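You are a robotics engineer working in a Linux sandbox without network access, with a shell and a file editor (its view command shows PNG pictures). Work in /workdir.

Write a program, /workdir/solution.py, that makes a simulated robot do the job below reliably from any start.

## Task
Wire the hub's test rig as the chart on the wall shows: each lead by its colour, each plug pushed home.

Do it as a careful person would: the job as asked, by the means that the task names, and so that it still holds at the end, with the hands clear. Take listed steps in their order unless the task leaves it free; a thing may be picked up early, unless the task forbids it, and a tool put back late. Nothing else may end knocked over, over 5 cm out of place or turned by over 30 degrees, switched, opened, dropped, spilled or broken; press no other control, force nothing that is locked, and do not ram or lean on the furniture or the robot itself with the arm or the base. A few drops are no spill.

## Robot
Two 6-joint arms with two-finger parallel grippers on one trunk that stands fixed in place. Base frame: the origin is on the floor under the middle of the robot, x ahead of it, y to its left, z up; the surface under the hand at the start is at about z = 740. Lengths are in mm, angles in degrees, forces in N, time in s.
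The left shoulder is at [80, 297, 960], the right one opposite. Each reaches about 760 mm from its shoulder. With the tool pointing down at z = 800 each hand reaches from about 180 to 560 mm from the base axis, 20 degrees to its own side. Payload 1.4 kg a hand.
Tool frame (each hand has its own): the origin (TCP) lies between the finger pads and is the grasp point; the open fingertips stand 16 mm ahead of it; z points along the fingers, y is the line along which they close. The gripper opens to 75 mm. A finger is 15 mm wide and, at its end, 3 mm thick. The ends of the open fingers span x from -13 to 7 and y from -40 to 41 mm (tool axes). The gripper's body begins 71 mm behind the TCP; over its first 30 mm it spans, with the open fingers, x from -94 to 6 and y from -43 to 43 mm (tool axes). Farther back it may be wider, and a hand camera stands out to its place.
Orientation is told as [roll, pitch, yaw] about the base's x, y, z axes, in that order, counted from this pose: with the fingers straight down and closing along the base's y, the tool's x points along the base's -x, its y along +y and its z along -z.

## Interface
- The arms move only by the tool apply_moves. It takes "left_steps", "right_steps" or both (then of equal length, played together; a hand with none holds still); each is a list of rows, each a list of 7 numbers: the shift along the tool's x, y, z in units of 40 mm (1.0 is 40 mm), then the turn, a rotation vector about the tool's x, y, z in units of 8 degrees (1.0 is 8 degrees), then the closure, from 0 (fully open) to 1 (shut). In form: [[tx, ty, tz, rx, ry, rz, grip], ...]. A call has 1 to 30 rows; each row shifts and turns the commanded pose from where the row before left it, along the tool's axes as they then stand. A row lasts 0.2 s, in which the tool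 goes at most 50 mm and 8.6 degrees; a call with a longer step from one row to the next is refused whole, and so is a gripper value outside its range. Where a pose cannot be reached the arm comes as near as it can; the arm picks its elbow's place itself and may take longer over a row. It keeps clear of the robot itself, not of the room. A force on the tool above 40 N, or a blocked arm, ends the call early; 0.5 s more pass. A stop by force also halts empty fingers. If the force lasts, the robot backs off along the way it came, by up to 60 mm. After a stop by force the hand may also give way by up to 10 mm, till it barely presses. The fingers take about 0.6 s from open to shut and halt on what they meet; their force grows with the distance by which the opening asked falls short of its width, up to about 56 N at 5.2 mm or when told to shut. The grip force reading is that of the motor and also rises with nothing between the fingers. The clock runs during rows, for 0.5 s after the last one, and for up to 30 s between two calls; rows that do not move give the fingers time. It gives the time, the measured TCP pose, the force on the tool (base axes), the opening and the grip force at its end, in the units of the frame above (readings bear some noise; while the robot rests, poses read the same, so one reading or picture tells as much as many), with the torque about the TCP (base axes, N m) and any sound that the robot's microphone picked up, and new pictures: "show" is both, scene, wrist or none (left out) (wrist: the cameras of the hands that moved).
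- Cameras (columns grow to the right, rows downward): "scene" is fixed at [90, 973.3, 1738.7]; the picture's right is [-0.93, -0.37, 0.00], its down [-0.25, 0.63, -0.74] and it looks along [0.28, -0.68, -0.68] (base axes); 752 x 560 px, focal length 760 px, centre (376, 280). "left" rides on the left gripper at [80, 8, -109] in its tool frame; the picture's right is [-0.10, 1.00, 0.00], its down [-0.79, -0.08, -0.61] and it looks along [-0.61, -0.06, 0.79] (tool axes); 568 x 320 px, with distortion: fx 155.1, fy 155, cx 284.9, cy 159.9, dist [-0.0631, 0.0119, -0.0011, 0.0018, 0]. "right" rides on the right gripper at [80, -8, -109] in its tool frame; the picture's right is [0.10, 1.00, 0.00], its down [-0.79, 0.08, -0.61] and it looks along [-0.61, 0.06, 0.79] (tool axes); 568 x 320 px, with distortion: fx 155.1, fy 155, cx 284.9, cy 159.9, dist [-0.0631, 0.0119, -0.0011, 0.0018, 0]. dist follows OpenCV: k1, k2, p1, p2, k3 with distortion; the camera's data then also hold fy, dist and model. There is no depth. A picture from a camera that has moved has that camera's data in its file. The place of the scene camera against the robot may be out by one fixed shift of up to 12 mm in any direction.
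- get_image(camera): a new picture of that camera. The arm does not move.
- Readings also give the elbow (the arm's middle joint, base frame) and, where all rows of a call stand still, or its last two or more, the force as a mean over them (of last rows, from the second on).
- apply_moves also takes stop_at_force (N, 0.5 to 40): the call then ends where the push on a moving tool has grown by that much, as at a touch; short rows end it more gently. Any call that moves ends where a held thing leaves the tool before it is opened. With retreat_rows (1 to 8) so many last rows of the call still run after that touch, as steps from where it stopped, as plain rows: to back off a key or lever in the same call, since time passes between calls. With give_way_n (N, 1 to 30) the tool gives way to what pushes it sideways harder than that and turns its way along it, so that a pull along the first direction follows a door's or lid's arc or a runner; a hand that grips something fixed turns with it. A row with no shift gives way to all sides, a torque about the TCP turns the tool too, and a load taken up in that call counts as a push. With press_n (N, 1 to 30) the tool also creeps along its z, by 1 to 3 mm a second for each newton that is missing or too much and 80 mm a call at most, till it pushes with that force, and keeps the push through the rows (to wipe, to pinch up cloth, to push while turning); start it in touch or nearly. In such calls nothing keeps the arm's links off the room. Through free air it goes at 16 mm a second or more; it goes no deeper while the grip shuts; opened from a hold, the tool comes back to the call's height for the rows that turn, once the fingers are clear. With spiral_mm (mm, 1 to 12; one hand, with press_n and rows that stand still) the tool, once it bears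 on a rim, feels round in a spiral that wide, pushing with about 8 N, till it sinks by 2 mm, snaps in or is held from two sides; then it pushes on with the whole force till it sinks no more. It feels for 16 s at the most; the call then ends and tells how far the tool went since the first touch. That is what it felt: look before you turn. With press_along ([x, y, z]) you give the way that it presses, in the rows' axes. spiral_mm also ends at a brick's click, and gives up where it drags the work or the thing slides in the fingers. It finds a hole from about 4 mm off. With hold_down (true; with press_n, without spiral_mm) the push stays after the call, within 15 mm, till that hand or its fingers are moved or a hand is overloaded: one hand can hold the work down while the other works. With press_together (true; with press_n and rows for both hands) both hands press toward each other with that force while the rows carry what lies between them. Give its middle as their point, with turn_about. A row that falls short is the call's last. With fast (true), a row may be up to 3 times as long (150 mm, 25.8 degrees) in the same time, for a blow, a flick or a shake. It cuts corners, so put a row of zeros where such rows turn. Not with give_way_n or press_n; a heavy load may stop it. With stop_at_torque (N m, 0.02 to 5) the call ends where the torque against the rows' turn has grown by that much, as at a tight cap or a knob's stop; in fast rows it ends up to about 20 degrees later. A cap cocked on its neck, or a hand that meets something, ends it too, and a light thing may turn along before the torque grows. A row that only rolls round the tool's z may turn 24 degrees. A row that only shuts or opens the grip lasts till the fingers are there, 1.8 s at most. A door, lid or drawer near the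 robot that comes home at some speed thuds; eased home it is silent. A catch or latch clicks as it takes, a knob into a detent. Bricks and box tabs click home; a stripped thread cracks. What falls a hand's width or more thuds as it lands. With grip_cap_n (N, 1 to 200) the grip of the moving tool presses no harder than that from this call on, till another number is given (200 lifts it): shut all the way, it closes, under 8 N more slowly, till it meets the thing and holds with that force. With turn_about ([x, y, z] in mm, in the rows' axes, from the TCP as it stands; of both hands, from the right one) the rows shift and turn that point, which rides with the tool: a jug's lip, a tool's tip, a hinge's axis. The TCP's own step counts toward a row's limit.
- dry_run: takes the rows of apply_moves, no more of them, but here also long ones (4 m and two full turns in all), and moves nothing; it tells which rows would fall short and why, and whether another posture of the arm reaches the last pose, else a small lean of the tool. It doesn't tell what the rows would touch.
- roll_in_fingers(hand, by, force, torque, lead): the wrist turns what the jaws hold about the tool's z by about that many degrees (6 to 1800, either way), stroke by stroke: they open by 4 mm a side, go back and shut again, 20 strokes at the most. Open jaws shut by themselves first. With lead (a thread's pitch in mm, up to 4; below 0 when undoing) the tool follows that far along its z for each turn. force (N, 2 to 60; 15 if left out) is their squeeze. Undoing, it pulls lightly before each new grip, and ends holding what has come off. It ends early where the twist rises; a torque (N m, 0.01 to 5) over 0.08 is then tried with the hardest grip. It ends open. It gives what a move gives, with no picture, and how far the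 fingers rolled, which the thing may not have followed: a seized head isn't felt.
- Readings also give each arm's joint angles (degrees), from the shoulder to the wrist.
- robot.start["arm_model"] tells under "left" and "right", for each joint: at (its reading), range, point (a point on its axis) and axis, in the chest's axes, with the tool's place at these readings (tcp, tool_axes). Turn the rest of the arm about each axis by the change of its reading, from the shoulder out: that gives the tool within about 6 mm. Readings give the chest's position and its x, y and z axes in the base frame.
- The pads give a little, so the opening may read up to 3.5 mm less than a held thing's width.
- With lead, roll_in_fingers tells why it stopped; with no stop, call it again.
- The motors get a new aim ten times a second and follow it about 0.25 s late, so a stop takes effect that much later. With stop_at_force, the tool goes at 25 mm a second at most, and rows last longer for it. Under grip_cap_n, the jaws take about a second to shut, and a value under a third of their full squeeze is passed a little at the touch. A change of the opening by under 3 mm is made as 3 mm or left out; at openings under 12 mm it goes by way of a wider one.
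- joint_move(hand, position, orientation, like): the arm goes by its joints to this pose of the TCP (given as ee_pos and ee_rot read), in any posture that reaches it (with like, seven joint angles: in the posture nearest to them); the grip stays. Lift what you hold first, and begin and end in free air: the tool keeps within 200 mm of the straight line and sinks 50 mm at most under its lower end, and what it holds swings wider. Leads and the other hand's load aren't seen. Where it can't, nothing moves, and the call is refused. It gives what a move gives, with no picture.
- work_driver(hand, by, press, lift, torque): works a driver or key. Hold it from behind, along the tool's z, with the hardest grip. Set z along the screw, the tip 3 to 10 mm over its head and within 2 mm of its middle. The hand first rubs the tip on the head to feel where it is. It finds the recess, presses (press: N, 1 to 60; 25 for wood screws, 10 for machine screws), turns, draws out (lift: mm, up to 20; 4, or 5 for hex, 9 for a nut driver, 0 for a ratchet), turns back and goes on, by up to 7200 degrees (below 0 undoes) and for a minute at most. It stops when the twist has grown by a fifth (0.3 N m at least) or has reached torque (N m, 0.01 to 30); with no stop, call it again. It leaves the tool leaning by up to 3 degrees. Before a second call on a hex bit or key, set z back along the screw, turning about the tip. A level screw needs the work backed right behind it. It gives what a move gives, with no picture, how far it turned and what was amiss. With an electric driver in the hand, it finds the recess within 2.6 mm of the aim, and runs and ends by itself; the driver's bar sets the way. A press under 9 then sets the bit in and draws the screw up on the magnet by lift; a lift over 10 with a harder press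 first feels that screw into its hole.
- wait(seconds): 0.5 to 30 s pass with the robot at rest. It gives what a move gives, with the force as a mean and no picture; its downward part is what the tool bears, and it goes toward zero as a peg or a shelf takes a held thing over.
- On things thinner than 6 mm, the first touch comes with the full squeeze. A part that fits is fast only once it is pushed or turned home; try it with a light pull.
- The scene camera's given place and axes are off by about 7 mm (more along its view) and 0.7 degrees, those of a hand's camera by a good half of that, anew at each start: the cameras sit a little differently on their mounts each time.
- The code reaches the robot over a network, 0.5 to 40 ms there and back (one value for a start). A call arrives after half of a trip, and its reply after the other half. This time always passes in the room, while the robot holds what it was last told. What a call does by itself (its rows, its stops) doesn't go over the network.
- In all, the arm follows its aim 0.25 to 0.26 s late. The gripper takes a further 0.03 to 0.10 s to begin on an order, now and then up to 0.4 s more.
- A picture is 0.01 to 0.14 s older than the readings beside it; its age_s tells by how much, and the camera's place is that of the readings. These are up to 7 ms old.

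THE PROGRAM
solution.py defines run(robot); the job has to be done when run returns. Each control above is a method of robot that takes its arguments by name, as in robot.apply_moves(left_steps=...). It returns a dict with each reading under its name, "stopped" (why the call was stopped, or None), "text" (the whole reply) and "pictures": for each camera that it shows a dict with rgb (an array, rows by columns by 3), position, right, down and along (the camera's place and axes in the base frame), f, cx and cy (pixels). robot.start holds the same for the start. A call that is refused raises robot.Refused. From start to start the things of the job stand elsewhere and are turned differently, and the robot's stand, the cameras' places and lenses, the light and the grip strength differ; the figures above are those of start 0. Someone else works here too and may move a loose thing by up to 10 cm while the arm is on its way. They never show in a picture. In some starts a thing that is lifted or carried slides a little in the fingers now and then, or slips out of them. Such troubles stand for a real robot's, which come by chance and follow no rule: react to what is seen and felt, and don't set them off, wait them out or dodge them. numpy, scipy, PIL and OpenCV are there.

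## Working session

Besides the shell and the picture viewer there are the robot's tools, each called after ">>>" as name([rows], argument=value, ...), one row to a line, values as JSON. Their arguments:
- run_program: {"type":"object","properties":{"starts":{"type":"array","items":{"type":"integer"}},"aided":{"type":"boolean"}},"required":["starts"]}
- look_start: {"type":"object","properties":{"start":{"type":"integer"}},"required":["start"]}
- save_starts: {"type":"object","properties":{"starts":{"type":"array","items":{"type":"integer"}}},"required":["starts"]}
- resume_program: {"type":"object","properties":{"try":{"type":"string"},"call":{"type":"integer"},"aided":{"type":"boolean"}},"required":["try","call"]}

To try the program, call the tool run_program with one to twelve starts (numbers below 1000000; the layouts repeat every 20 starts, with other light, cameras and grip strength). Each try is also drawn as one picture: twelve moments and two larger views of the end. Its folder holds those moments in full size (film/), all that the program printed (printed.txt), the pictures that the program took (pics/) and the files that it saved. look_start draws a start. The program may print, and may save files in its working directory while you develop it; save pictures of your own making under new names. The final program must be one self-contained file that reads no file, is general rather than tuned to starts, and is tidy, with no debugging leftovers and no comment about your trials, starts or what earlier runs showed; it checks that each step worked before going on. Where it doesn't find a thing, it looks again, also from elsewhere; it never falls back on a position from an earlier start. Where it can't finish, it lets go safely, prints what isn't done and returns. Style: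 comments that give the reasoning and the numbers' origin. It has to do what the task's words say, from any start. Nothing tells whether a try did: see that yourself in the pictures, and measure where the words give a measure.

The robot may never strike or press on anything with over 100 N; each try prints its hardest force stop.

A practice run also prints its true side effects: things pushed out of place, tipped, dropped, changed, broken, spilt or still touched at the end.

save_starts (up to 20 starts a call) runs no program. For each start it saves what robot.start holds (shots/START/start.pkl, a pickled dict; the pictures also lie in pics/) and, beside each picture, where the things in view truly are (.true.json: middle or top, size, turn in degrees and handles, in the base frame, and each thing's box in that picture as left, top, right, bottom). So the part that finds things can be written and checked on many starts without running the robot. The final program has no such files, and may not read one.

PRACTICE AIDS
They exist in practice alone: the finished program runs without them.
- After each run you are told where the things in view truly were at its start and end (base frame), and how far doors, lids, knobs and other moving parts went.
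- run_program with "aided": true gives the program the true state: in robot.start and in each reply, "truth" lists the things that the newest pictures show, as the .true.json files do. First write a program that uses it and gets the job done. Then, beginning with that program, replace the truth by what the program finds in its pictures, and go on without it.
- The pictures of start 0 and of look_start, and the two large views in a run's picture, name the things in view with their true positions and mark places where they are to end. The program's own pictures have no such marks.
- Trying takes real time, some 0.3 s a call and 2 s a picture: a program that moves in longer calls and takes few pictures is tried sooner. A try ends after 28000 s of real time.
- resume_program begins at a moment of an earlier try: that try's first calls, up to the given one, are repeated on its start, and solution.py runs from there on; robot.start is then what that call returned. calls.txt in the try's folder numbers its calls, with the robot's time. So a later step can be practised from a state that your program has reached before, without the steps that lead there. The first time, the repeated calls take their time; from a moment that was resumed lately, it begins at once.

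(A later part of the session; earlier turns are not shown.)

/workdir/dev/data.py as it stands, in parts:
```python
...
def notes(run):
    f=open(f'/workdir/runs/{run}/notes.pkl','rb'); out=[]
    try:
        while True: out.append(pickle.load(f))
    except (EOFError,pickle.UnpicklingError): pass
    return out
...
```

```bash
cd /workdir/dev; awk '$1>=1620' ../runs/037_start129/out.txt | grep -E "lever|droop|AGAIN|HANGS|push|SOUND" | cut -c1-170 | awk '/lever/{printf "%s ",$0;next} /droop/{printf "%s | ",$3;next} /push/{printf "%s ",$0;next} {print}' | cut -c1-230; cat full.py | head -30
```

```text
1624 push [ 4.96  0.47 -0.03] rot [-0.15  0.35  0.7 ] F [-5.5  0.2  2. ] 11.20  1624 AGAIN tester A False 0.27
1631 lever hub 4 -0.00 -0.00 | 1639 push [ 7.74  0.29 -0.03] rot [-0.2   0.71  0.81] F [-3.9 -1.1  2.1] 15.10  1639 AGAIN hub 4 False 0.13
1646 lever hub 3 0.00 -0.00 | 1654 push [ 7.73  0.19 -0.07] rot [-0.45  0.7   0.74] F [-5.  -0.5  1.3] 15.10  1654 AGAIN hub 3 False 0.14
1661 lever hub 2 -0.00 0.00 | 1673 push [ 7.87  0.   -0.07] rot [-0.48  0.44  0.64] F [-8.6 -2.1  2.4] 15.10  1673 AGAIN hub 2 False 0.22
1678 lever hub 1 0.00 -0.00 | 1686 push [ 7.71  0.12 -0.02] rot [-0.38 -0.27  0.63] F [-3.   1.7  2.1] 15.10  1686 AGAIN hub 1 False 0.03
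1693 lever hub HOST -0.00 -0.00 | 1705 push [ 5.23  0.29 -0.01] rot [0.08 0.08 0.8 ] F [-7.9 -3.3  1.1] 11.50  1705 AGAIN hub HOST False 0.45
1710 lever hub 5 V -0.00 -20.61 | 1716 HANGS hub 5 V
1718 SOUND apply_moves 'pop'
1721 AGAIN hub 5 V MISSED 9.00
1729 lever supply 5 V 0.00 -0.00 | 1737 push [8.07 0.22 0.04] rot [-0.08  0.62  0.03] F [-0.2 -1.   1.7] 8.60  1737 AGAIN supply 5 V False 0.24
1744 lever supply 12 V 0.00 -0.00 | 1752 push [ 8.21  0.33 -0.09] rot [-0.14  0.81  0.05] F [-6.4  1.6  1.4] 8.60  1752 AGAIN supply 12 V False 0.36
1759 lever computer USB 0.00 -0.00 | 1767 push [ 7.82  0.56 -0.05] rot [-0.34  1.26  0.17] F [-0.6 -1.3 -0.9] 14.80  1767 AGAIN computer USB False 0.35
1774 lever computer 12 V 0.00 0.00 | 1782 push [ 8.13  0.28 -0.08] rot [-0.57  0.54 -0.15] F [-2.4 -0.6  0.2] 8.60  1782 AGAIN computer 12 V False 0.28
1789 lever computer LAN 0.00 -0.00 | 1797 push [11.28  0.6  -0.01] rot [-0.65  0.59  0.1 ] F [ 0.7 -0.3  1.1] 13.00  1797 AGAIN computer LAN False 0.95
1804 lever network LAN 0.00 -0.00 | 1812 push [11.25  0.67 -0.03] rot [-0.62  0.48 -0.01] F [-3.2 -1.2 -0.7] 13.00  1812 AGAIN network LAN False 0.87
from data import *
# full.py batch scale cols start:n[:tag] ... : whole hand pictures, upright
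sc=float(sys.argv[2]); ims=[]
for a in sys.argv[4:]:
    s,n,*t=a.split(':'); run=f'{sys.argv[1]}_start{s}'
    if '-' in n: V=views(run,t[0].split(',') if t else None,*map(int,n.split('-')))
    else: V=views(run,t[0].split(',') if t else None,int(n),int(n)+30)[:1]
    ims+=[label(cv2.resize(np.clip(v.rgb*150/np.percentile(v.grey,80),0,255)[::-1,::-1][70:,70:-70],None,fx=sc,fy=sc,interpolation=cv2.INTER_CUBIC),f'{s}:{v.n} {v.tag}') for v in V]
save('a',grid(ims,int(sys.argv[3])))
```

```bash
cd /workdir/dev; python3 full.py 037 1.5 3 129:1690-1730:above,shut,lay 129:1740:above 129:1600:inspect 2>&1 | tail -3; python3 - <<'EOF'
from data import *
N=notes('037_start129')
last=None
for d in N:
    if d['n']>1440 and d['truth']:
        t=[(x['name'],x['centre'],x['yaw'],x.get('tilt')) for x in d['truth'] if x['name'] in('grey narrow plug',) or (x['name']=='white round plug' and x['centre'][1]<20)]
        if t and t!=last: print(d['n'],d['tag'],t)
        last=t or last
EOF
```

```text
1442 above [('grey narrow plug', [526.0, -44.0, 788.0], 88.0, 90), ('white round plug', [528.0, -15.0, 787.0], -88.0, 92)]
1463 shut [('grey narrow plug', [526.0, -46.0, 788.0], 91.0, 91), ('white round plug', [528.0, -15.0, 787.0], -88.0, 92)]
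1473 far [('grey narrow plug', [502.0, -53.0, 801.0], 90.0, 91), ('white round plug', [528.0, -15.0, 787.0], -88.0, 92)]
1475 standoff [('grey narrow plug', [513.0, -55.0, 784.0], 90.0, 89), ('white round plug', [528.0, -15.0, 787.0], -88.0, 92)]
1481 touch [('grey narrow plug', [519.0, -46.0, 788.0], 91.0, 90), ('white round plug', [528.0, -15.0, 787.0], -88.0, 92)]
1483 probe [('grey narrow plug', [521.0, -46.0, 788.0], 92.0, 90), ('white round plug', [528.0, -15.0, 787.0], -88.0, 92)]
1485 push [('grey narrow plug', [526.0, -45.0, 788.0], 90.0, 91), ('white round plug', [528.0, -15.0, 787.0], -88.0, 92)]
1488 hover [('grey narrow plug', [526.0, -46.0, 789.0], 91.0, 87), ('white round plug', [528.0, -15.0, 787.0], -88.0, 92)]
1496 down [('grey narrow plug', [526.0, -45.0, 789.0], 91.0, 87), ('white round plug', [528.0, -15.0, 787.0], -88.0, 92)]
1502 lay [('grey narrow plug', [526.0, -44.0, 788.0], 86.0, 89), ('white round plug', [528.0, -15.0, 787.0], -88.0, 92)]
1505 hover [('grey narrow plug', [526.0, -44.0, 788.0], 87.0, 90), ('white round plug', [528.0, -15.0, 787.0], -88.0, 92)]
1532 far [('grey narrow plug', [526.0, -44.0, 788.0], 87.0, 89), ('white round plug', [528.0, -15.0, 787.0], -88.0, 92)]
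1703 shut [('grey narrow plug', [526.0, -45.0, 788.0], 91.0, 89), ('white round plug', [528.0, -15.0, 787.0], -88.0, 92)]
1708 above [('grey narrow plug', [526.0, -46.0, 789.0], 91.0, 86), ('white round plug', [528.0, -15.0, 787.0], -88.0, 92)]
1714 down [('grey narrow plug', [526.0, -45.0, 789.0], 91.0, 86), ('white round plug', [528.0, -15.0, 787.0], -88.0, 92)]
1716 shut [('grey narrow plug', [526.0, -45.0, 789.0], 91.0, 86), ('white round plug', [527.0, -16.0, 787.0], -86.0, 92)]
1720 lay [('grey narrow plug', [525.0, -48.0, 786.0], 98.0, 97), ('white round plug', [473.0, -45.0, 783.0], -83.0, 97)]
1725 above [('grey narrow plug', [525.0, -48.0, 788.0], 100.0, 89), ('white round plug', [477.0, -44.0, 747.0], -140.0, 80)]
1735 shut [('grey narrow plug', [524.0, -45.0, 788.0], 92.0, 89), ('white round plug', [477.0, -44.0, 747.0], -139.0, 81)]
1737 push [('grey narrow plug', [524.0, -45.0, 788.0], 91.0, 89), ('white round plug', [477.0, -44.0, 747.0], -139.0, 81)]
1740 above [('grey narrow plug', [524.0, -45.0, 788.0], 91.0, 90), ('white round plug', [478.0, -44.0, 747.0], -140.0, 80)]
1765 shut [('grey narrow plug', [524.0, -45.0, 788.0], 92.0, 90), ('white round plug', [478.0, -44.0, 747.0], -140.0, 80)]
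```

View /workdir/dev/a.png

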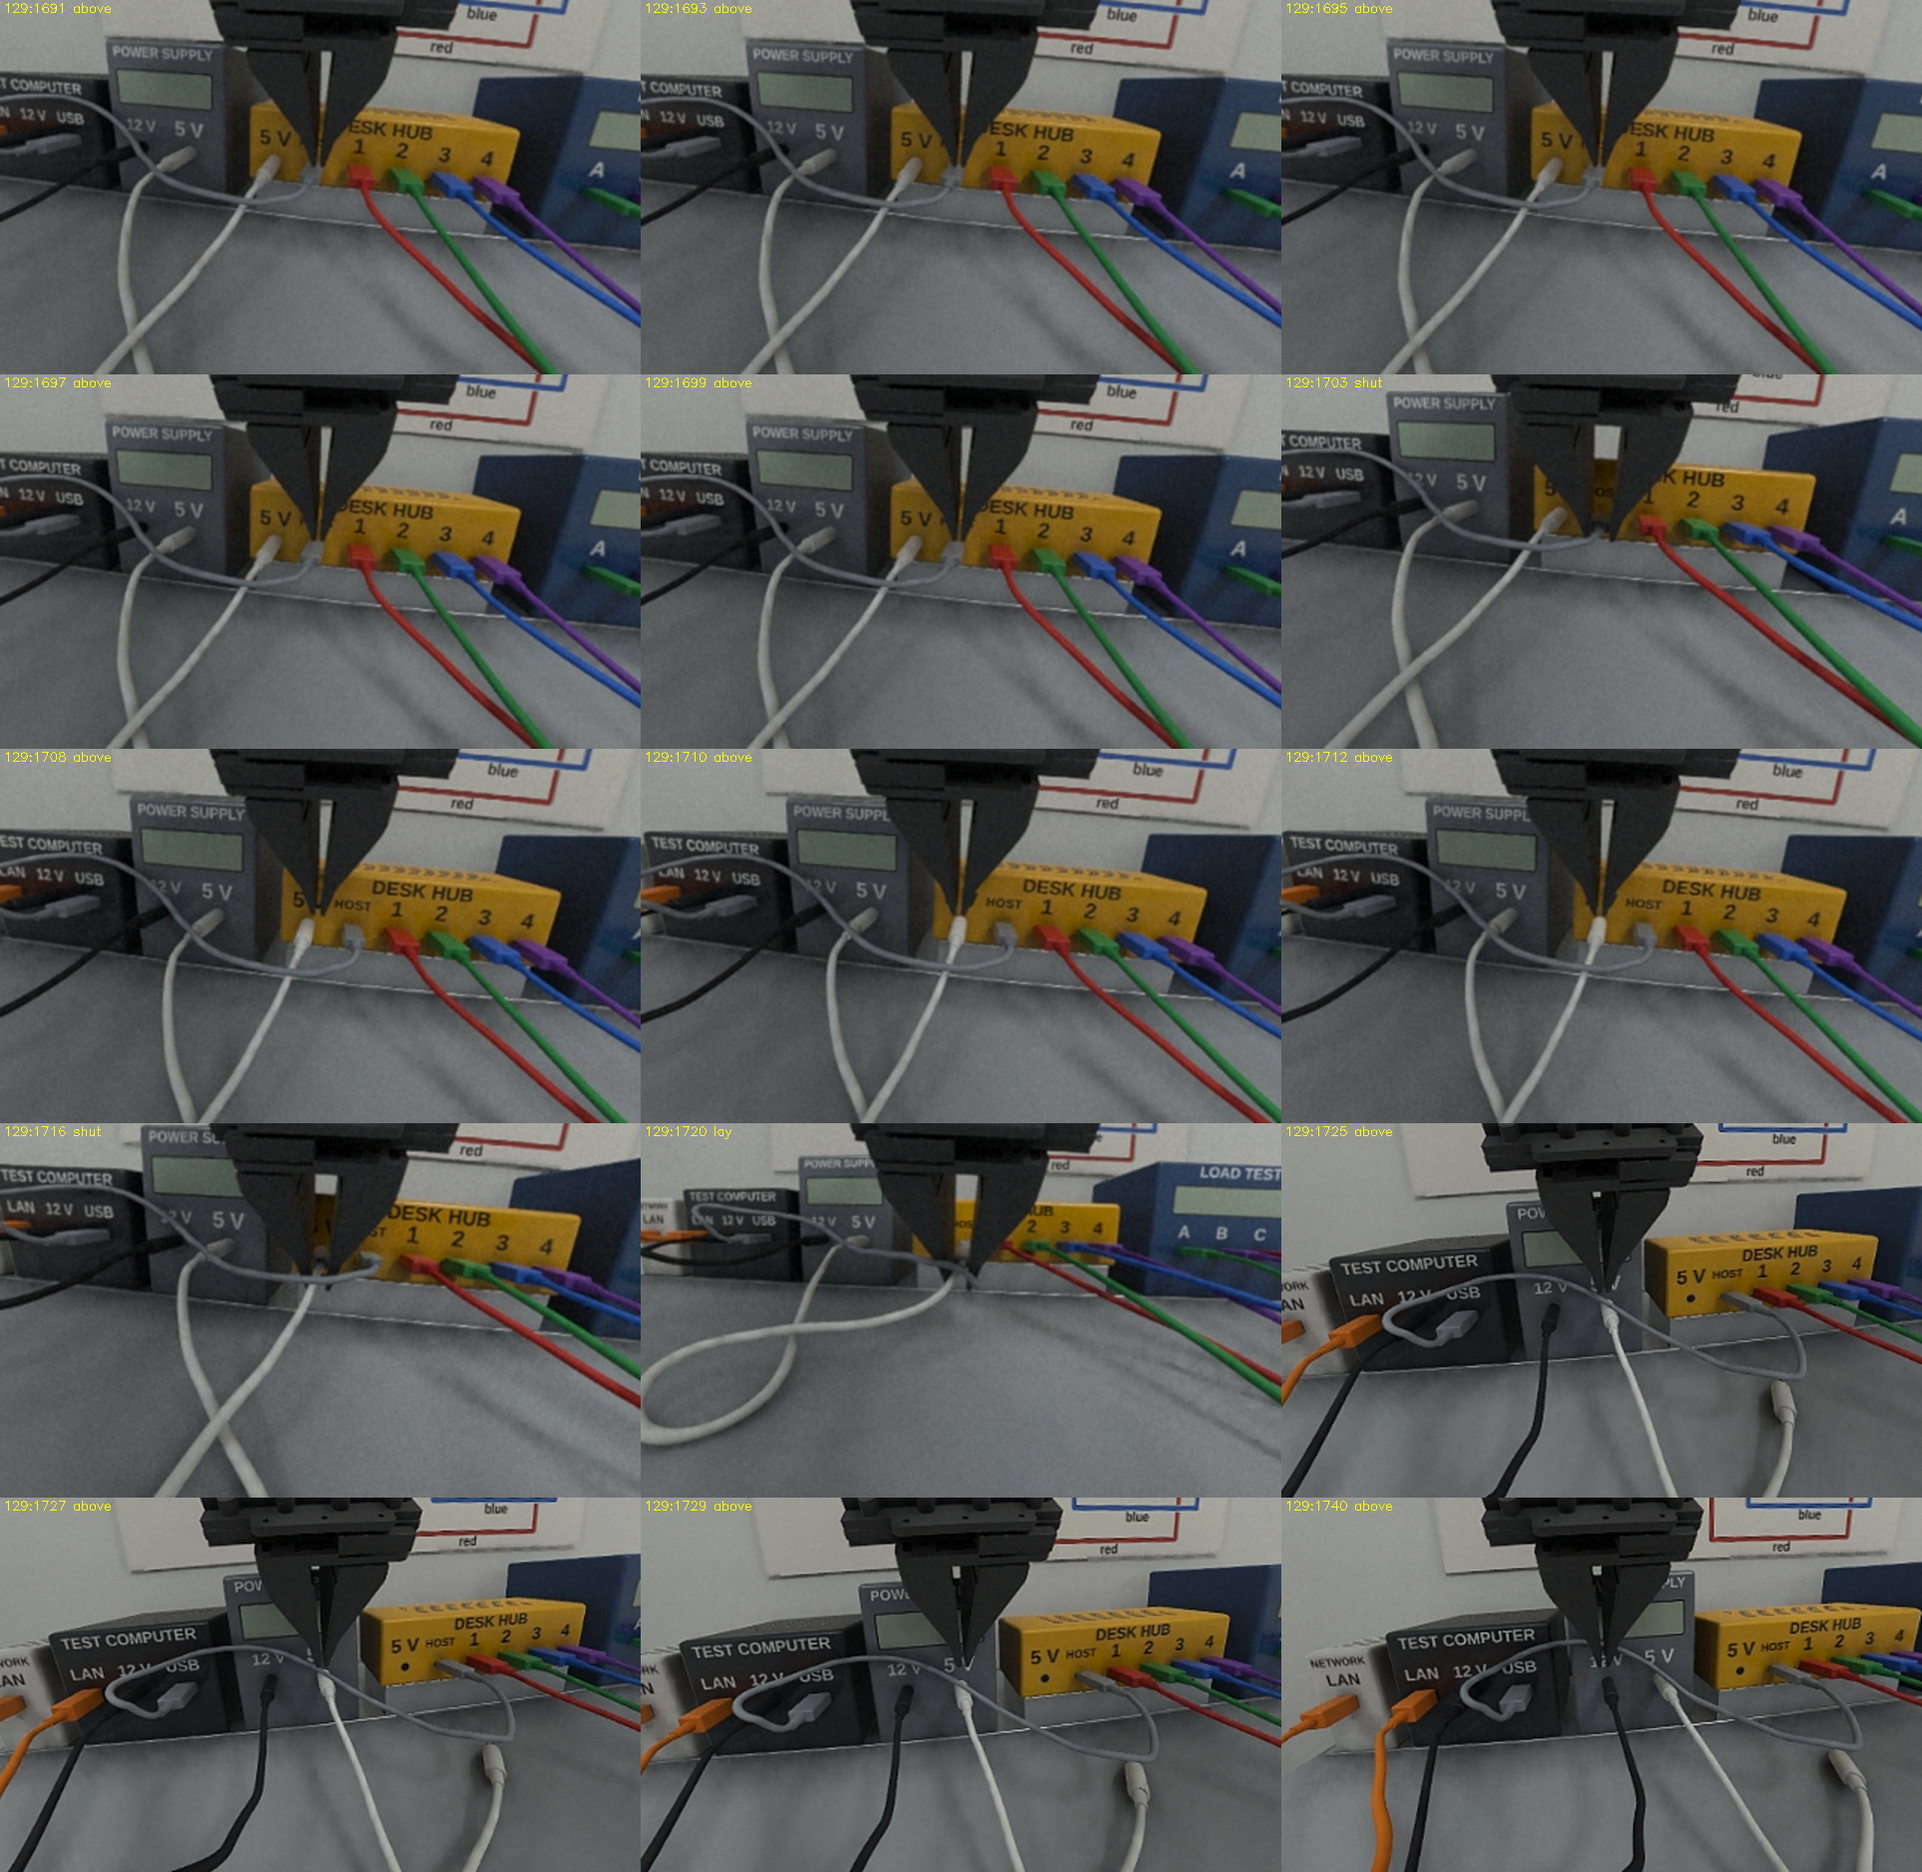

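```bash
cd /workdir/dev; python3 full.py 037 1.4 3 129:20:scan 129:352:hover 129:357:hover 129:368:shut 129:374:hover 129:390:hover 129:409:hover 129:428:hover 129:459:hover 129:477:hover 129:508:hover 129:593:hover 2>&1 | tail -3
```

```text
(no output)
```

View /workdir/dev/a.png

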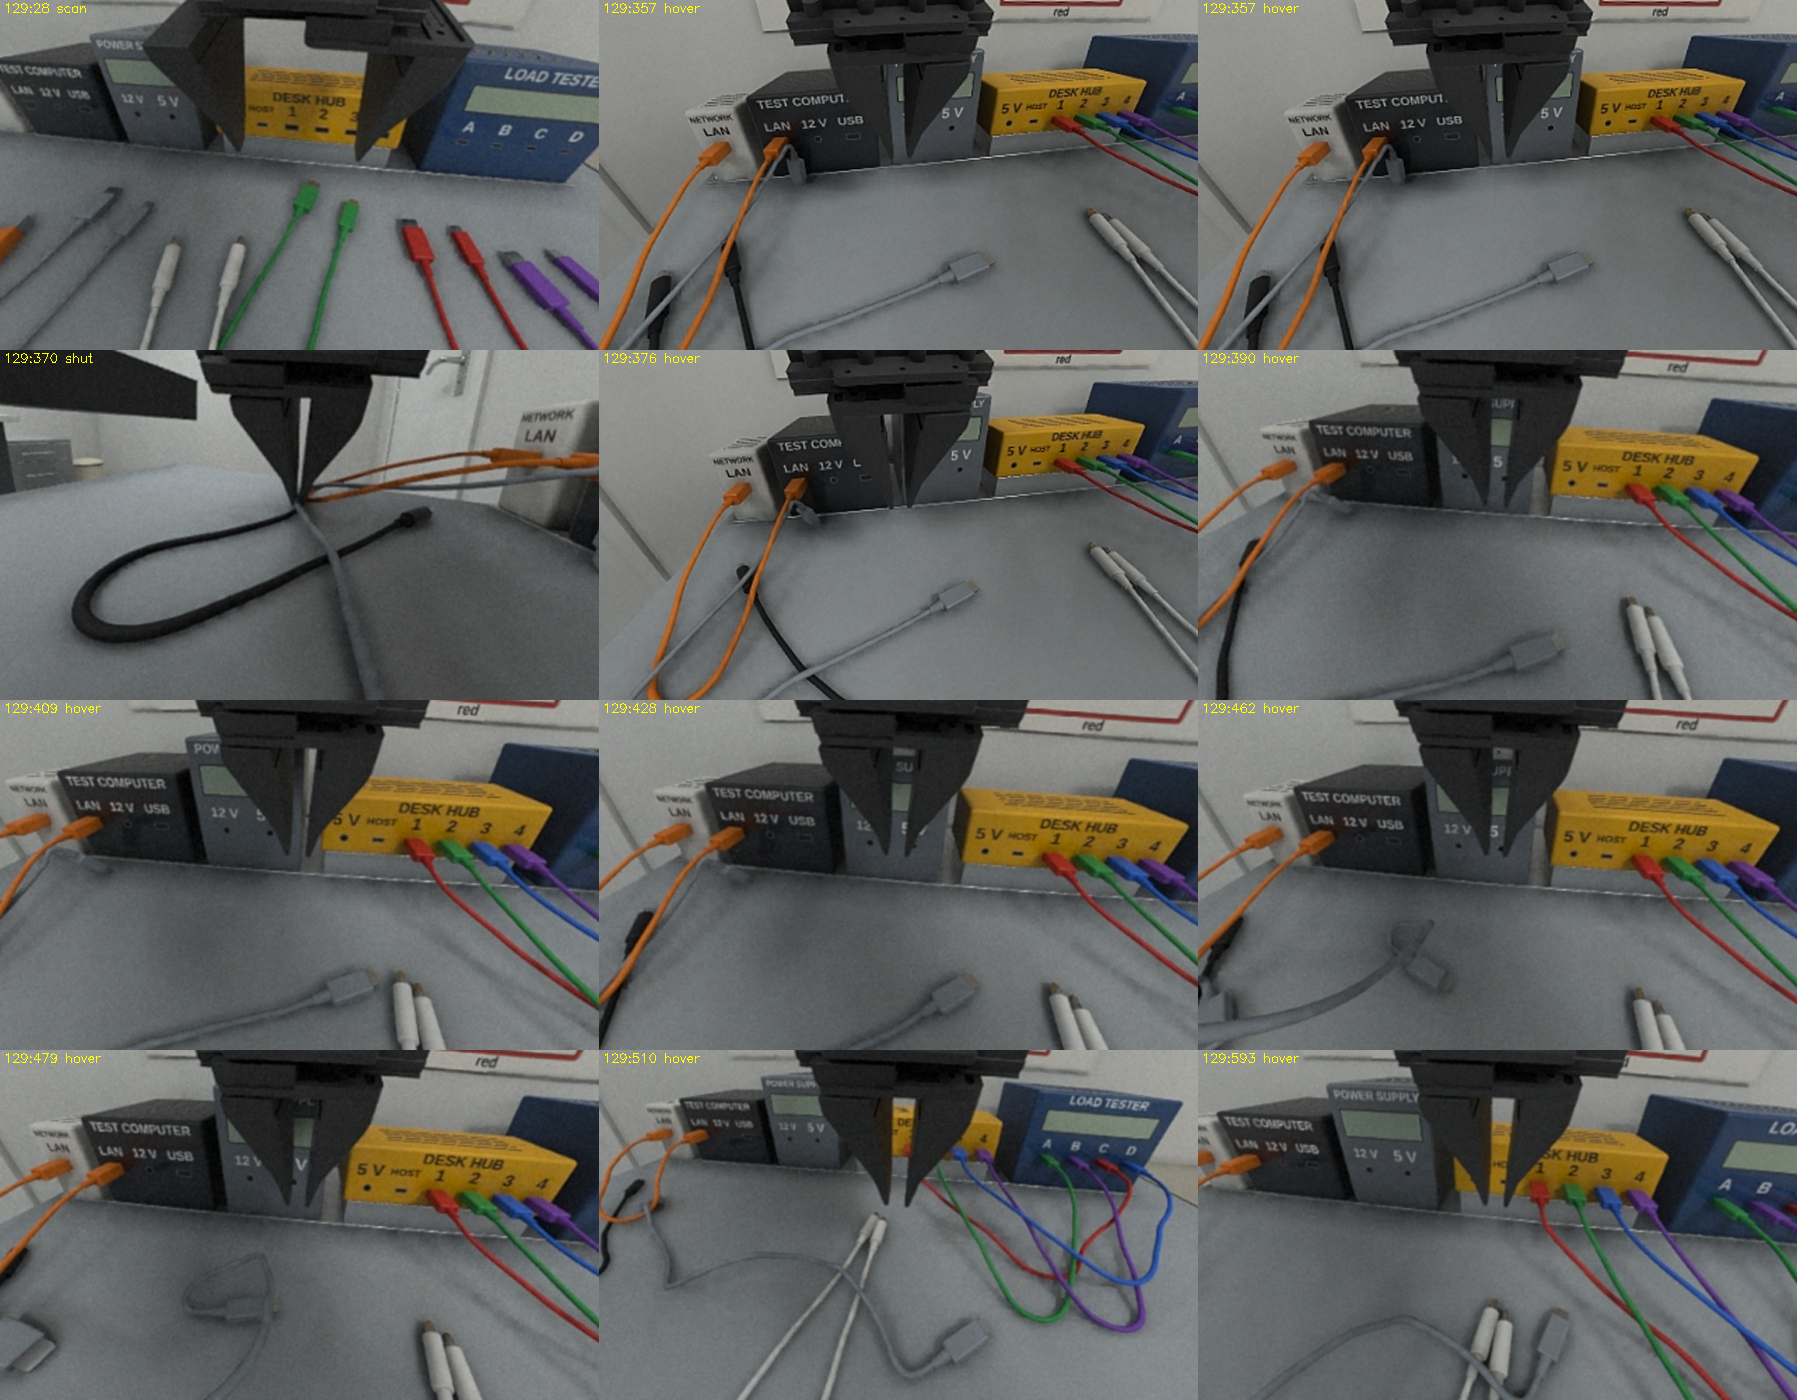

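```bash
cd /workdir/dev; grep -E "^(181|208|241|193|218) free" ../runs/037_start131/out.txt; python3 full.py 037 1.4 3 131:179:hover 131:183:above 131:185:shut 131:206:hover 131:210:above 131:212:shut 131:239:hover 131:243:above 131:245:shut 2>&1 | tail -3; for s in 128 130 132 133 134 135 136 137 138; do python3 story.py 037 $s | tail -1 | cut -c1-200; done
```

```text
181 free [0.63 0.04 0.33] -1.01 0.94 0.72
193 free [ 0.47  0.12 -0.19] -0.92 1.82 -0.46
208 free [-0.42  0.06  0.29] -0.49 -9.78 4.19
218 free [0.24 0.31 1.22] -1.04 -5.88 5.81
241 free [ 0.07 -0.19  0.33] -0.18 -11.24 0.99
737 pc12V (-71,-72,46) L g8.6 tpP! DONE@900................ END 16 1152.70
667 pc12V (-99,-197,23) L g8.3 tpP! DONE@792................ END 16 1037.50
648 pc12V (-102,-113,43) L g8.4 tpP! DONE@813................ END 16 1063.80
525 pc12V (-117,-103,56) L g8.6 tpP! DONE@625................ END 16 872.90
621 pc12V (-125,-73,78) L c0.6 g8.4 tpP! DONE@761................ END 16 1009.40
698 pc12V (-100,-78,83) L~ g8.4 tp t tpPP!L DONE@876................ END 16 1130.90
631 sup12V (-94,-53,59) L c0.5 g8.7 tpP! DONE@771................ END 16 1023.50
697 pc12V (-83,-97,71) L g8.7 t tp tpPP!L DONE@846................ END 16 1098.60
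577 pc12V (-132,-59,68) L~ g8.7 t tpPP!L DONE@742................ END 16 989.50
```

View /workdir/dev/a.png

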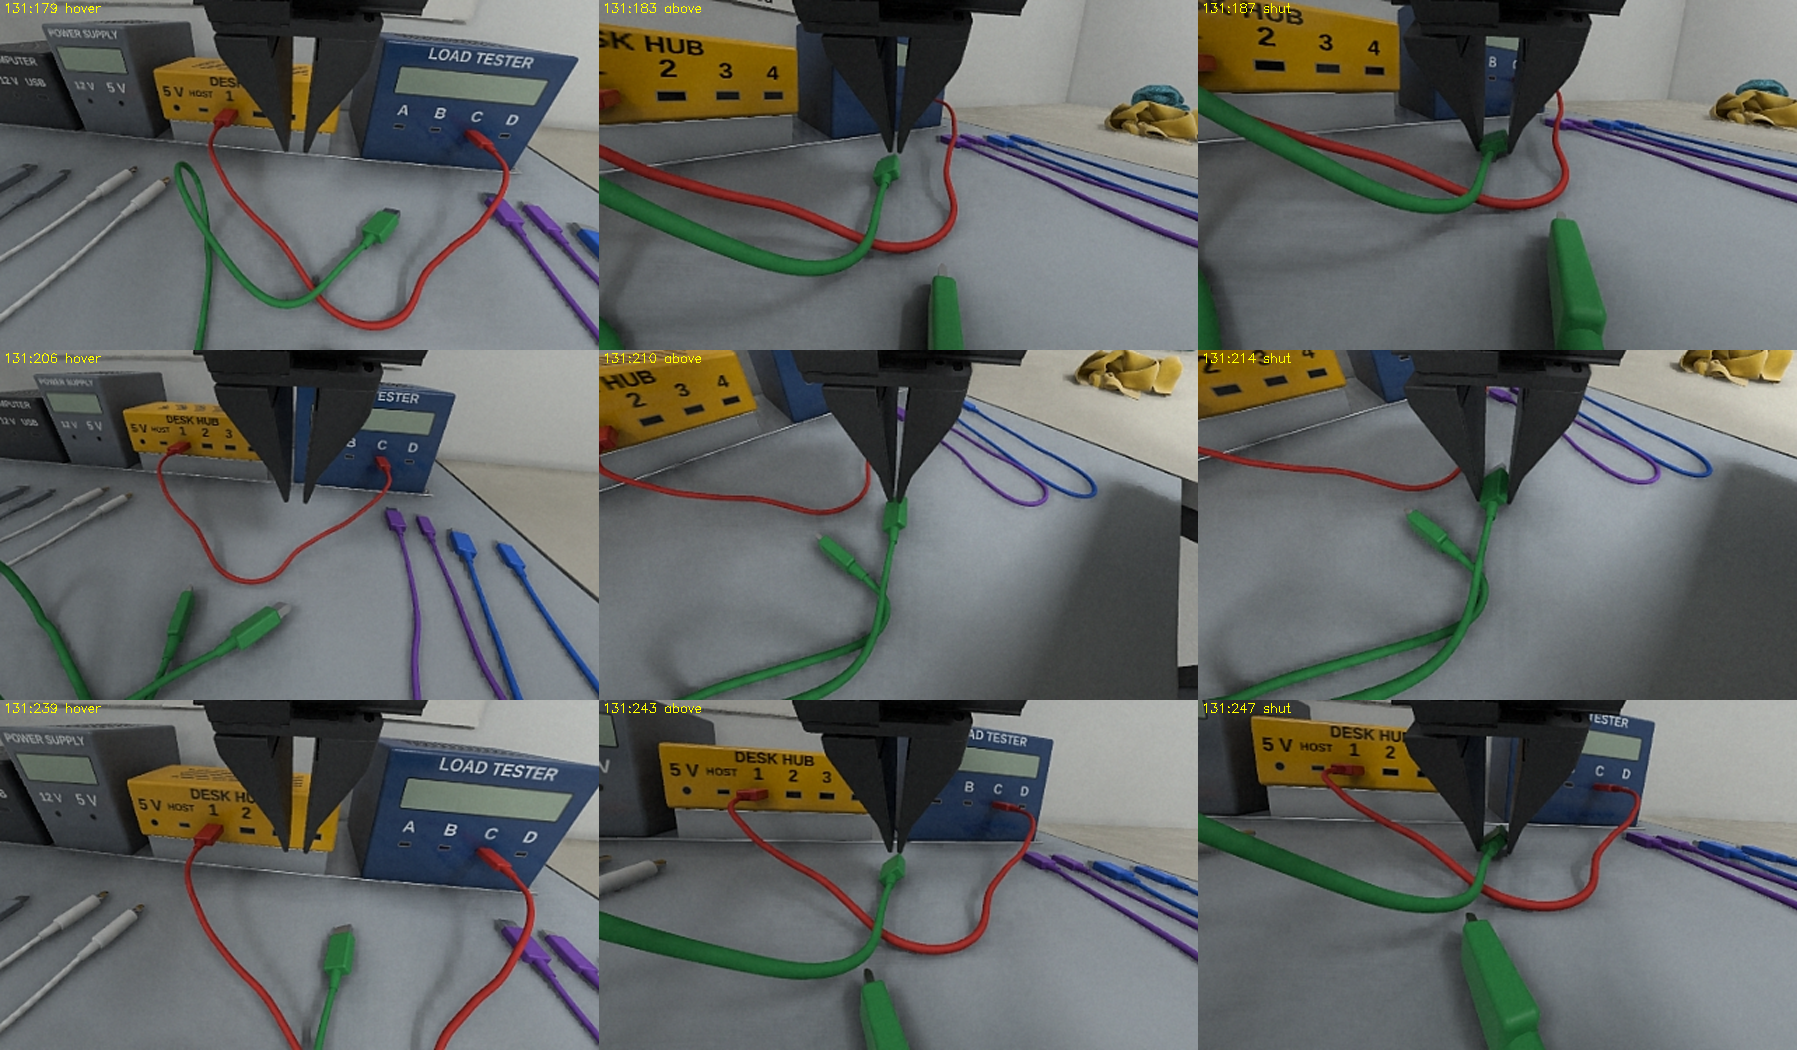

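```bash
cd /workdir; cat src/45_bench.py; cat dev/data.py; cat dev/lever3.py
```

```text
# ------------------------------------------------- finding plugs on the bench

MAP_X, MAP_Y = np.arange(-4.0, -300, -1), np.arange(50.0, -745, -1)   # the bench as a map, 1 mm to the pixel


def hand_mask(view):
    """Which pixels the hand hides: the fingers, and all beyond them up to the gripper's body."""
    mask = np.zeros(view.grey.shape, np.uint8)
    body = np.array([(x, y, z) for x in (-94, 8) for y in (-52, 52) for z in (-69, -90)], float)
    for piece in finger_pieces(view.gap, 4) + [body]:
        cv2.fillConvexPoly(mask, cv2.convexHull(view.project(carry(view.tool, piece)).astype(np.int32)), 1)
    return cv2.dilate(mask, np.ones((7, 7))).astype(np.float32)


def from_above(view):
    """A picture laid on the map, as the logarithm of each colour over the bench's own, and a weight for each pixel.

    Dividing by the bench takes out the light, the camera's colour cast and soft shadows.
    """
    X, Y = np.meshgrid(MAP_X, MAP_Y, indexing="ij")
    pixels = view.project(np.stack([X, Y, np.full_like(X, BENCH + 5)], -1))
    down, across = np.gradient(pixels, axis=0), np.gradient(pixels, axis=1)
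    sharpness = np.abs(down[..., 0] * across[..., 1] - down[..., 1] * across[..., 0])
    seen = view.inside(pixels, 3) & (view.sample(hand_mask(view), pixels) < 0.1) & (sharpness > 0.05)
    if seen.sum() < 2000:
        return np.zeros((*X.shape, 3), np.float32), np.zeros(X.shape, np.float32)
    image = np.log(view.sample(view.rgb, pixels) + 4)
    small, bench = image[::3, ::3], np.median(image[seen], 0)
    for shade, tint in ((0.5, 0.08), (0.2, 0.05), (0.1, 0.04)):
        off = small - bench
        plain = (seen[::3, ::3] & (np.abs(off.mean(2)) < shade) & (off.std(2) < tint)).astype(np.float32)[..., None]
        bench = (blur(small * plain, 5) + 0.01 * bench) / (blur(plain, 5)[..., None] + 0.01)
    edge = np.minimum(cv2.distanceTransform(seen.astype(np.uint8), cv2.DIST_L2, 3) / 15, 1)
    return image - cv2.resize(bench, X.shape[::-1]), (edge ** 2 * np.minimum(sharpness, 1.5) ** 3).astype(np.float32)


# The leads' colours as the map shows them (means over plug bodies).
COLOURS = {"orange": (0.21, -0.38, -1.27), "green": (-0.88, -0.08, -0.68), "red": (0.14, -1.0, -1.12),
           "purple": (-0.22, -0.70, 0.03), "blue": (-1.03, -0.44, 0.17)}


def ramp(value, none, full):
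    return np.clip((value - none) / (full - none), 0, 1)


def colour_share(image, spread, colour):
    """For each pixel of a map, how much of it (0 to 1) a lead of this colour covers.

    `spread` is how far the three colours lay apart in the pictures. A cord
    that only one of them shows there fades in the map, but stays clear in that.
    """
    image = blur(image, 0.8)
    light, blueness = image.mean(2), image[..., 2] - image[..., 0]
    if colour in COLOURS:
        tint, wanted = (np.exp(c) / np.exp(c).mean(-1, keepdims=True) - 1 for c in (image, np.array(COLOURS[colour])))
        along = tint @ wanted / np.linalg.norm(wanted)
        likeness = along / (np.linalg.norm(tint, axis=2) + 1e-6)
        return ramp(along / np.linalg.norm(wanted), 0.15, 0.75) * ramp(likeness, 0.94, 0.975)
    neutral = ramp(image.std(2), 0.13, 0.07)
    if colour == "black":
        return ramp(light, -0.45, -1.0) * neutral
    if colour == "white":   # brighter and a little warmer than the bench
        return ramp(light, -0.1, 0.15) * ramp(blueness, -0.01, -0.035) * neutral
    # Grey is as bright as the bench, and only 4 % bluer. So are the bench's edge and the rig's plate.
    neutral = cv2.erode(ramp(spread, 0.075, 0.05), np.ones((5, 5))) * (MAP_Y < 15) * (MAP_X[:, None] < -16)
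    return ramp(blur(blueness, 1), 0.008, 0.032) * ramp(light, -0.9, -0.6) * neutral


# A "place" is how a thing lies on the bench: x, y and heading.

def place_of(T):
    return np.array([T[0, 3], T[1, 3], heading(T)])


def behind(place, distance):
    angle = np.radians(place[2])
    return place - distance * np.array([np.cos(angle), np.sin(angle), 0])


def moved(place, before, after):
    """Where a place comes to if it is carried along with a thing that goes from `before` to each of `after`."""
    after = np.reshape(after, (-1, 3))
    spin = after[:, 2] - before[2]
    there = after[:, 0] + 1j * after[:, 1] + complex(*(place - before)[:2]) * np.exp(1j * np.radians(spin))
    return np.c_[there.real, there.imag, (place[2] + spin + 180) % 360 - 180]


def on_map(places, points):
    """For each place, the map's pixels of these points (x, y) of the thing."""
    x, y, angle = np.reshape(places, (-1, 3)).T[..., None]
    sin, cos = np.sin(np.radians(angle)), np.cos(np.radians(angle))
    along, across = np.transpose(points)
    return np.stack([MAP_Y[0] - y - sin * along - cos * across, MAP_X[0] - x - cos * along + sin * across], -1)


def mean_at(image, places, points):
    return View.sample(image, on_map(places, points)).mean(1)


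def outline_score(share, plug, places):
    """How plug-like (1 at best) the map is at each place."""
    length, half = plug.body[0], plug.body[1] / 2
    front, rear = np.linspace(-2, -length / 2, 4), np.linspace(-length / 2, 2 - length, 4)
    across, cone = np.linspace(-1, 1, 5), -length - np.arange(2, 18, 3)
    groups = [(grid(front, across * (half - 1.5)), True, 1.5), (grid(rear, across * (half - 1.5)), True, 1.5),
              (grid(cone, [-1, 1]), True, 1.5), (grid([4, 7, 10, 13], across * half), False, 1.5)]   # the metal tip
    for side in (1, -1):
        groups += [(grid(np.r_[front, rear], side * (half + np.array([4, 6]))), False, 0.7),
                   (grid(cone[1:4] - 1, side * np.array([6.5, 8])), False, 0.5)]
    return 1 - sum(weight * np.abs(coloured - mean_at(share, places, points)) for points, coloured, weight in groups) / 3


def spot_plugs(share, kinds):
    """Plug-like places on a map of one colour, best first, as (score, place)."""
    thick = blur(share, 4) * (MAP_X[:, None] > MAP_X[-25])
    peaks = np.argwhere((thick > 0.5) & (thick == cv2.dilate(thick, np.ones((9, 9)))))
    coarse = grid(np.arange(-10, 11, 2.5), np.arange(-10, 11, 2.5), np.arange(-180, 180, 10))
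    coarse[:, :2] += 12.5 * np.c_[np.cos(np.radians(coarse[:, 2])), np.sin(np.radians(coarse[:, 2]))]
    fine = grid(*[np.linspace(-1, 1, 7)] * 3) * [2, 2, 7]
    spots = []
    for i, j in sorted(peaks, key=lambda p: -thick[p[0], p[1]])[:30]:
        for kind in kinds:
            best = np.array([MAP_X[i], MAP_Y[j], 0])
            for offsets in (coarse, fine, fine / 2):
                scores = outline_score(share, PLUGS[kind], best + offsets)
                best = best + offsets[scores.argmax()]
            if behind(best, 45)[0] < -12:   # or its cord would run into the rig
                spots.append((scores.max(), best))
    kept = []
    for score, place in sorted(spots, key=lambda spot: -spot[0]):
        if all(apart(behind(place, 12.5), behind(other, 12.5)) > 10 for _, other in kept):
            kept.append((score, place))
    return kept


def apart(a, b):
    return np.hypot(a[0] - b[0], a[1] - b[1])


def trace(share, place):
    """The places of a plug's cord at 38, 44, 50... mm behind its shoulder, as far as the map shows it."""
    cord, bends = [behind(place, 38)], grid([0], [0], np.arange(-24, 25, 3))
    for k in range(26):
        shown = mean_at(share, cord[-1] + bends, grid([-5, -9, -13, -17], [0]))
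        if k > 3 and shown.max() < 0.2:
            break
        cord.append(behind(cord[-1] + bends[np.argmax(shown - np.abs(bends[:, 2]) / 120)], 6))
    return cord


class Bench:
    """Pictures blended into one map, each counting most where it is sharpest."""

    def __init__(self):
        self.total = np.zeros((len(MAP_X), len(MAP_Y), 4), np.float32)
        self.weight = np.zeros(self.total.shape[:2], np.float32)
        self.shares = {}

    def add(self, views):
        for view in views:
            image, weight = from_above(view)
            self.total += np.dstack([image, blur(image, 0.8).var(2)]) * weight[..., None]
            self.weight += weight
        self.shares = {}
        return self

    def share(self, colour):
        if colour not in self.shares:
            mean = self.total / (self.weight[..., None] + 1e-9)
            self.shares[colour] = colour_share(mean[..., :3], np.sqrt(mean[..., 3]), colour).astype(np.float32)
        return self.shares[colour]

    def whole(self, colour):
        """The share of one colour, with the gaps closed where other cords cross it."""
        others = np.max([self.share(other) for other in LEADS if other not in (colour, "grey")], 0)
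        closed = cv2.morphologyEx(self.share(colour), cv2.MORPH_CLOSE, np.ones((13, 13)))
        return np.maximum(self.share(colour), np.minimum(closed, 2 * cv2.dilate(others, np.ones((7, 7)))))

    def shows(self, places):
        return View.sample(self.weight, on_map(places, [(0, 0), (-40, 0)])).min() > 0.02

    def clutter(self, plugs):
        """How much of each pixel leads cover, but for these plugs and their cords; unseen ones count as a third."""
        others = {colour: self.share(colour).copy() for colour in LEADS}
        for loose in plugs:
            for colour, share in others.items():
                half = 10 if colour == loose.colour else loose.plug.body[1] / 2 + 1
                body = on_map(loose.place, [(10, half), (10, -half), (-27, -half), (-40, -3), (-40, 3), (-27, half)])
                cv2.fillPoly(share, np.round(body).astype(np.int32), 0)
                cord = np.round(on_map(loose.cord, [(0, 0)])).astype(np.int32)
                cv2.polylines(share, [cord], False, 0, 11 if colour == loose.colour else 3)
        return np.where(self.weight < 1e-3, np.float32(0.3), np.max(list(others.values()), 0))


def cord_length(sockets):
    """The length between the plugs of the cord that joins these two sockets, as measured on the maps."""
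    return 358 if SOCKETS[sockets[0]][1] in ("wide", "narrow") else 314


def bight(sockets):
    """A map of how far (mm) each point lies within the bight of a lead that is plugged into these two sockets.

    The cord starts 37 mm from the front and sinks 42 mm to the bench; the wider the span, the more pointed it lies.
    """
    left, right = (SOCKETS[name][0] for name in sockets)
    half, cord = (right - left) / 2, cord_length(sockets)
    across = (MAP_Y + left + half) / half
    across = np.abs(across) if left > 50 else np.maximum(-across, 0)   # the strip by the bench's end is of no use
    depth = 37 + 0.95 * np.sqrt(max((cord / 2) ** 2 - half ** 2 - 42 ** 2, 0)) * (1 - across ** np.clip(200 / half, 1.7, 4))
    inside = ((-MAP_X[:, None] < depth) & (across <= 1)).astype(np.uint8)
    return cv2.distanceTransform(inside, cv2.DIST_L2, 5) - cv2.distanceTransform(1 - inside, cv2.DIST_L2, 5)


def intrusion(bights, plug, places):
    """How far (mm) a plug at each place, or the fingers that take it, would reach into these bights."""
    beside = plug.body[1] / 2 + 12
    points = [(plug.tip[0], 0), (-13, beside), (-13, -beside), (-40, beside - 4), (-40, 4 - beside)]
    return View.sample(bights, on_map(places, points)).max(1)


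import sys,pickle,json,glob,os; sys.path.insert(0,'/workdir/dev')
import numpy as np, cv2
import core as C
np.set_printoptions(precision=2,suppress=True,linewidth=190)
def notes(run):
    f=open(f'/workdir/runs/{run}/notes.pkl','rb'); out=[]
    try:
        while True: out.append(pickle.load(f))
    except (EOFError,pickle.UnpicklingError): pass
    return out
def files(run): return sorted((f for f in glob.glob(f'/workdir/runs/{run}/pics/*.png') if 'scene' not in f and int(os.path.basename(f).split('_')[0])>0),key=lambda f:int(os.path.basename(f).split('_')[0]))
def views(run,tags=None,lo=0,hi=1e9):
    N=notes(run); Fs=files(run); out=[]
    for k,f in zip(N,Fs):
        if (tags is None or k['tag'] in tags) and lo<=k['n']<=hi:
            p=json.load(open(f[:-3]+'json')); p['rgb']=cv2.imread(f)[...,::-1]
            v=C.View(p); v.__dict__.update(k); out.append(v)
    return out
def save(name,rgb): cv2.imwrite('/workdir/dev/'+name+'.png',np.clip(rgb,0,255).astype(np.uint8)[...,::-1])
def crop(v,P,w=84,h=56,sc=3.4,img=None):
    u=v.project(P); return cv2.resize(cv2.getRectSubPix(v.rgb if img is None else img,(w,h),tuple(map(float,u)))[::-1,::-1],None,fx=sc,fy=sc,interpolation=cv2.INTER_CUBIC)
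def grid(ims,cols):
    ims=list(ims)
    while len(ims)%cols: ims.append(0*ims[0])
    return np.vstack([np.hstack(ims[i:i+cols]) for i in range(0,len(ims),cols)])
def label(im,t):
    im=np.ascontiguousarray(np.clip(im,0,255).astype(np.uint8)); cv2.putText(im,t,(3,12),0,0.42,(255,255,0),1); return im
C.CHART={"red": ("hub 1", "tester C"), "green": ("hub 2", "tester A"),"purple": ("hub 4", "tester B"), "blue": ("hub 3", "tester D"),"orange": ("network LAN", "computer LAN"), "grey": ("computer USB", "hub HOST"),"white": ("supply 5 V", "hub 5 V"), "black": ("computer 12 V", "supply 12 V")}
from data import *
import re
for run in sys.argv[1:]:
    ev=[(int(l.split()[0]),re.match(r'\d+ lever (.*) (\S+)\s*$',l)[1]) for l in open(f'/workdir/runs/{run}/out.txt') if ' lever ' in l]
    V={v.n:v for v in views(run,['above'],min(n for n,_ in ev)-6)}
    out=[]
    for n,socket in ev:
        plug,mouth=C.plug_for(socket),C.mouth_of(socket); pivot=C.shift(plug.tip[0]/2); res=[]
        for pitch,yaw in ((0,0),(-22,-18),(-22,0),(-22,18)):
            st=mouth@pivot@C.pose(C.euler(0,pitch,yaw))@C.inverse(pivot)@C.shift(-2*(pitch!=0))
            seen,_,P=C.fit_plug([V[n]],plug,st,C.near(st,(2,1.2,0.7,2,8,12)),10)
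            x,y,z=C.carry(C.inverse(mouth@pivot)@seen,[-20,0,0])
            res.append((np.linalg.slogdet(P[0].scatter)[1],np.degrees(y/x),np.degrees(-z/x)))
        b=min(res[1:])
        if b[0]<res[0][0]+0.2 and b[2]<-12: out.append('%d %s: %.1f(%.0f/%.0f) %.1f(%.0f/%.0f);'%(n,socket,*res[0],*b))
    print(run,' '.join(out))
```

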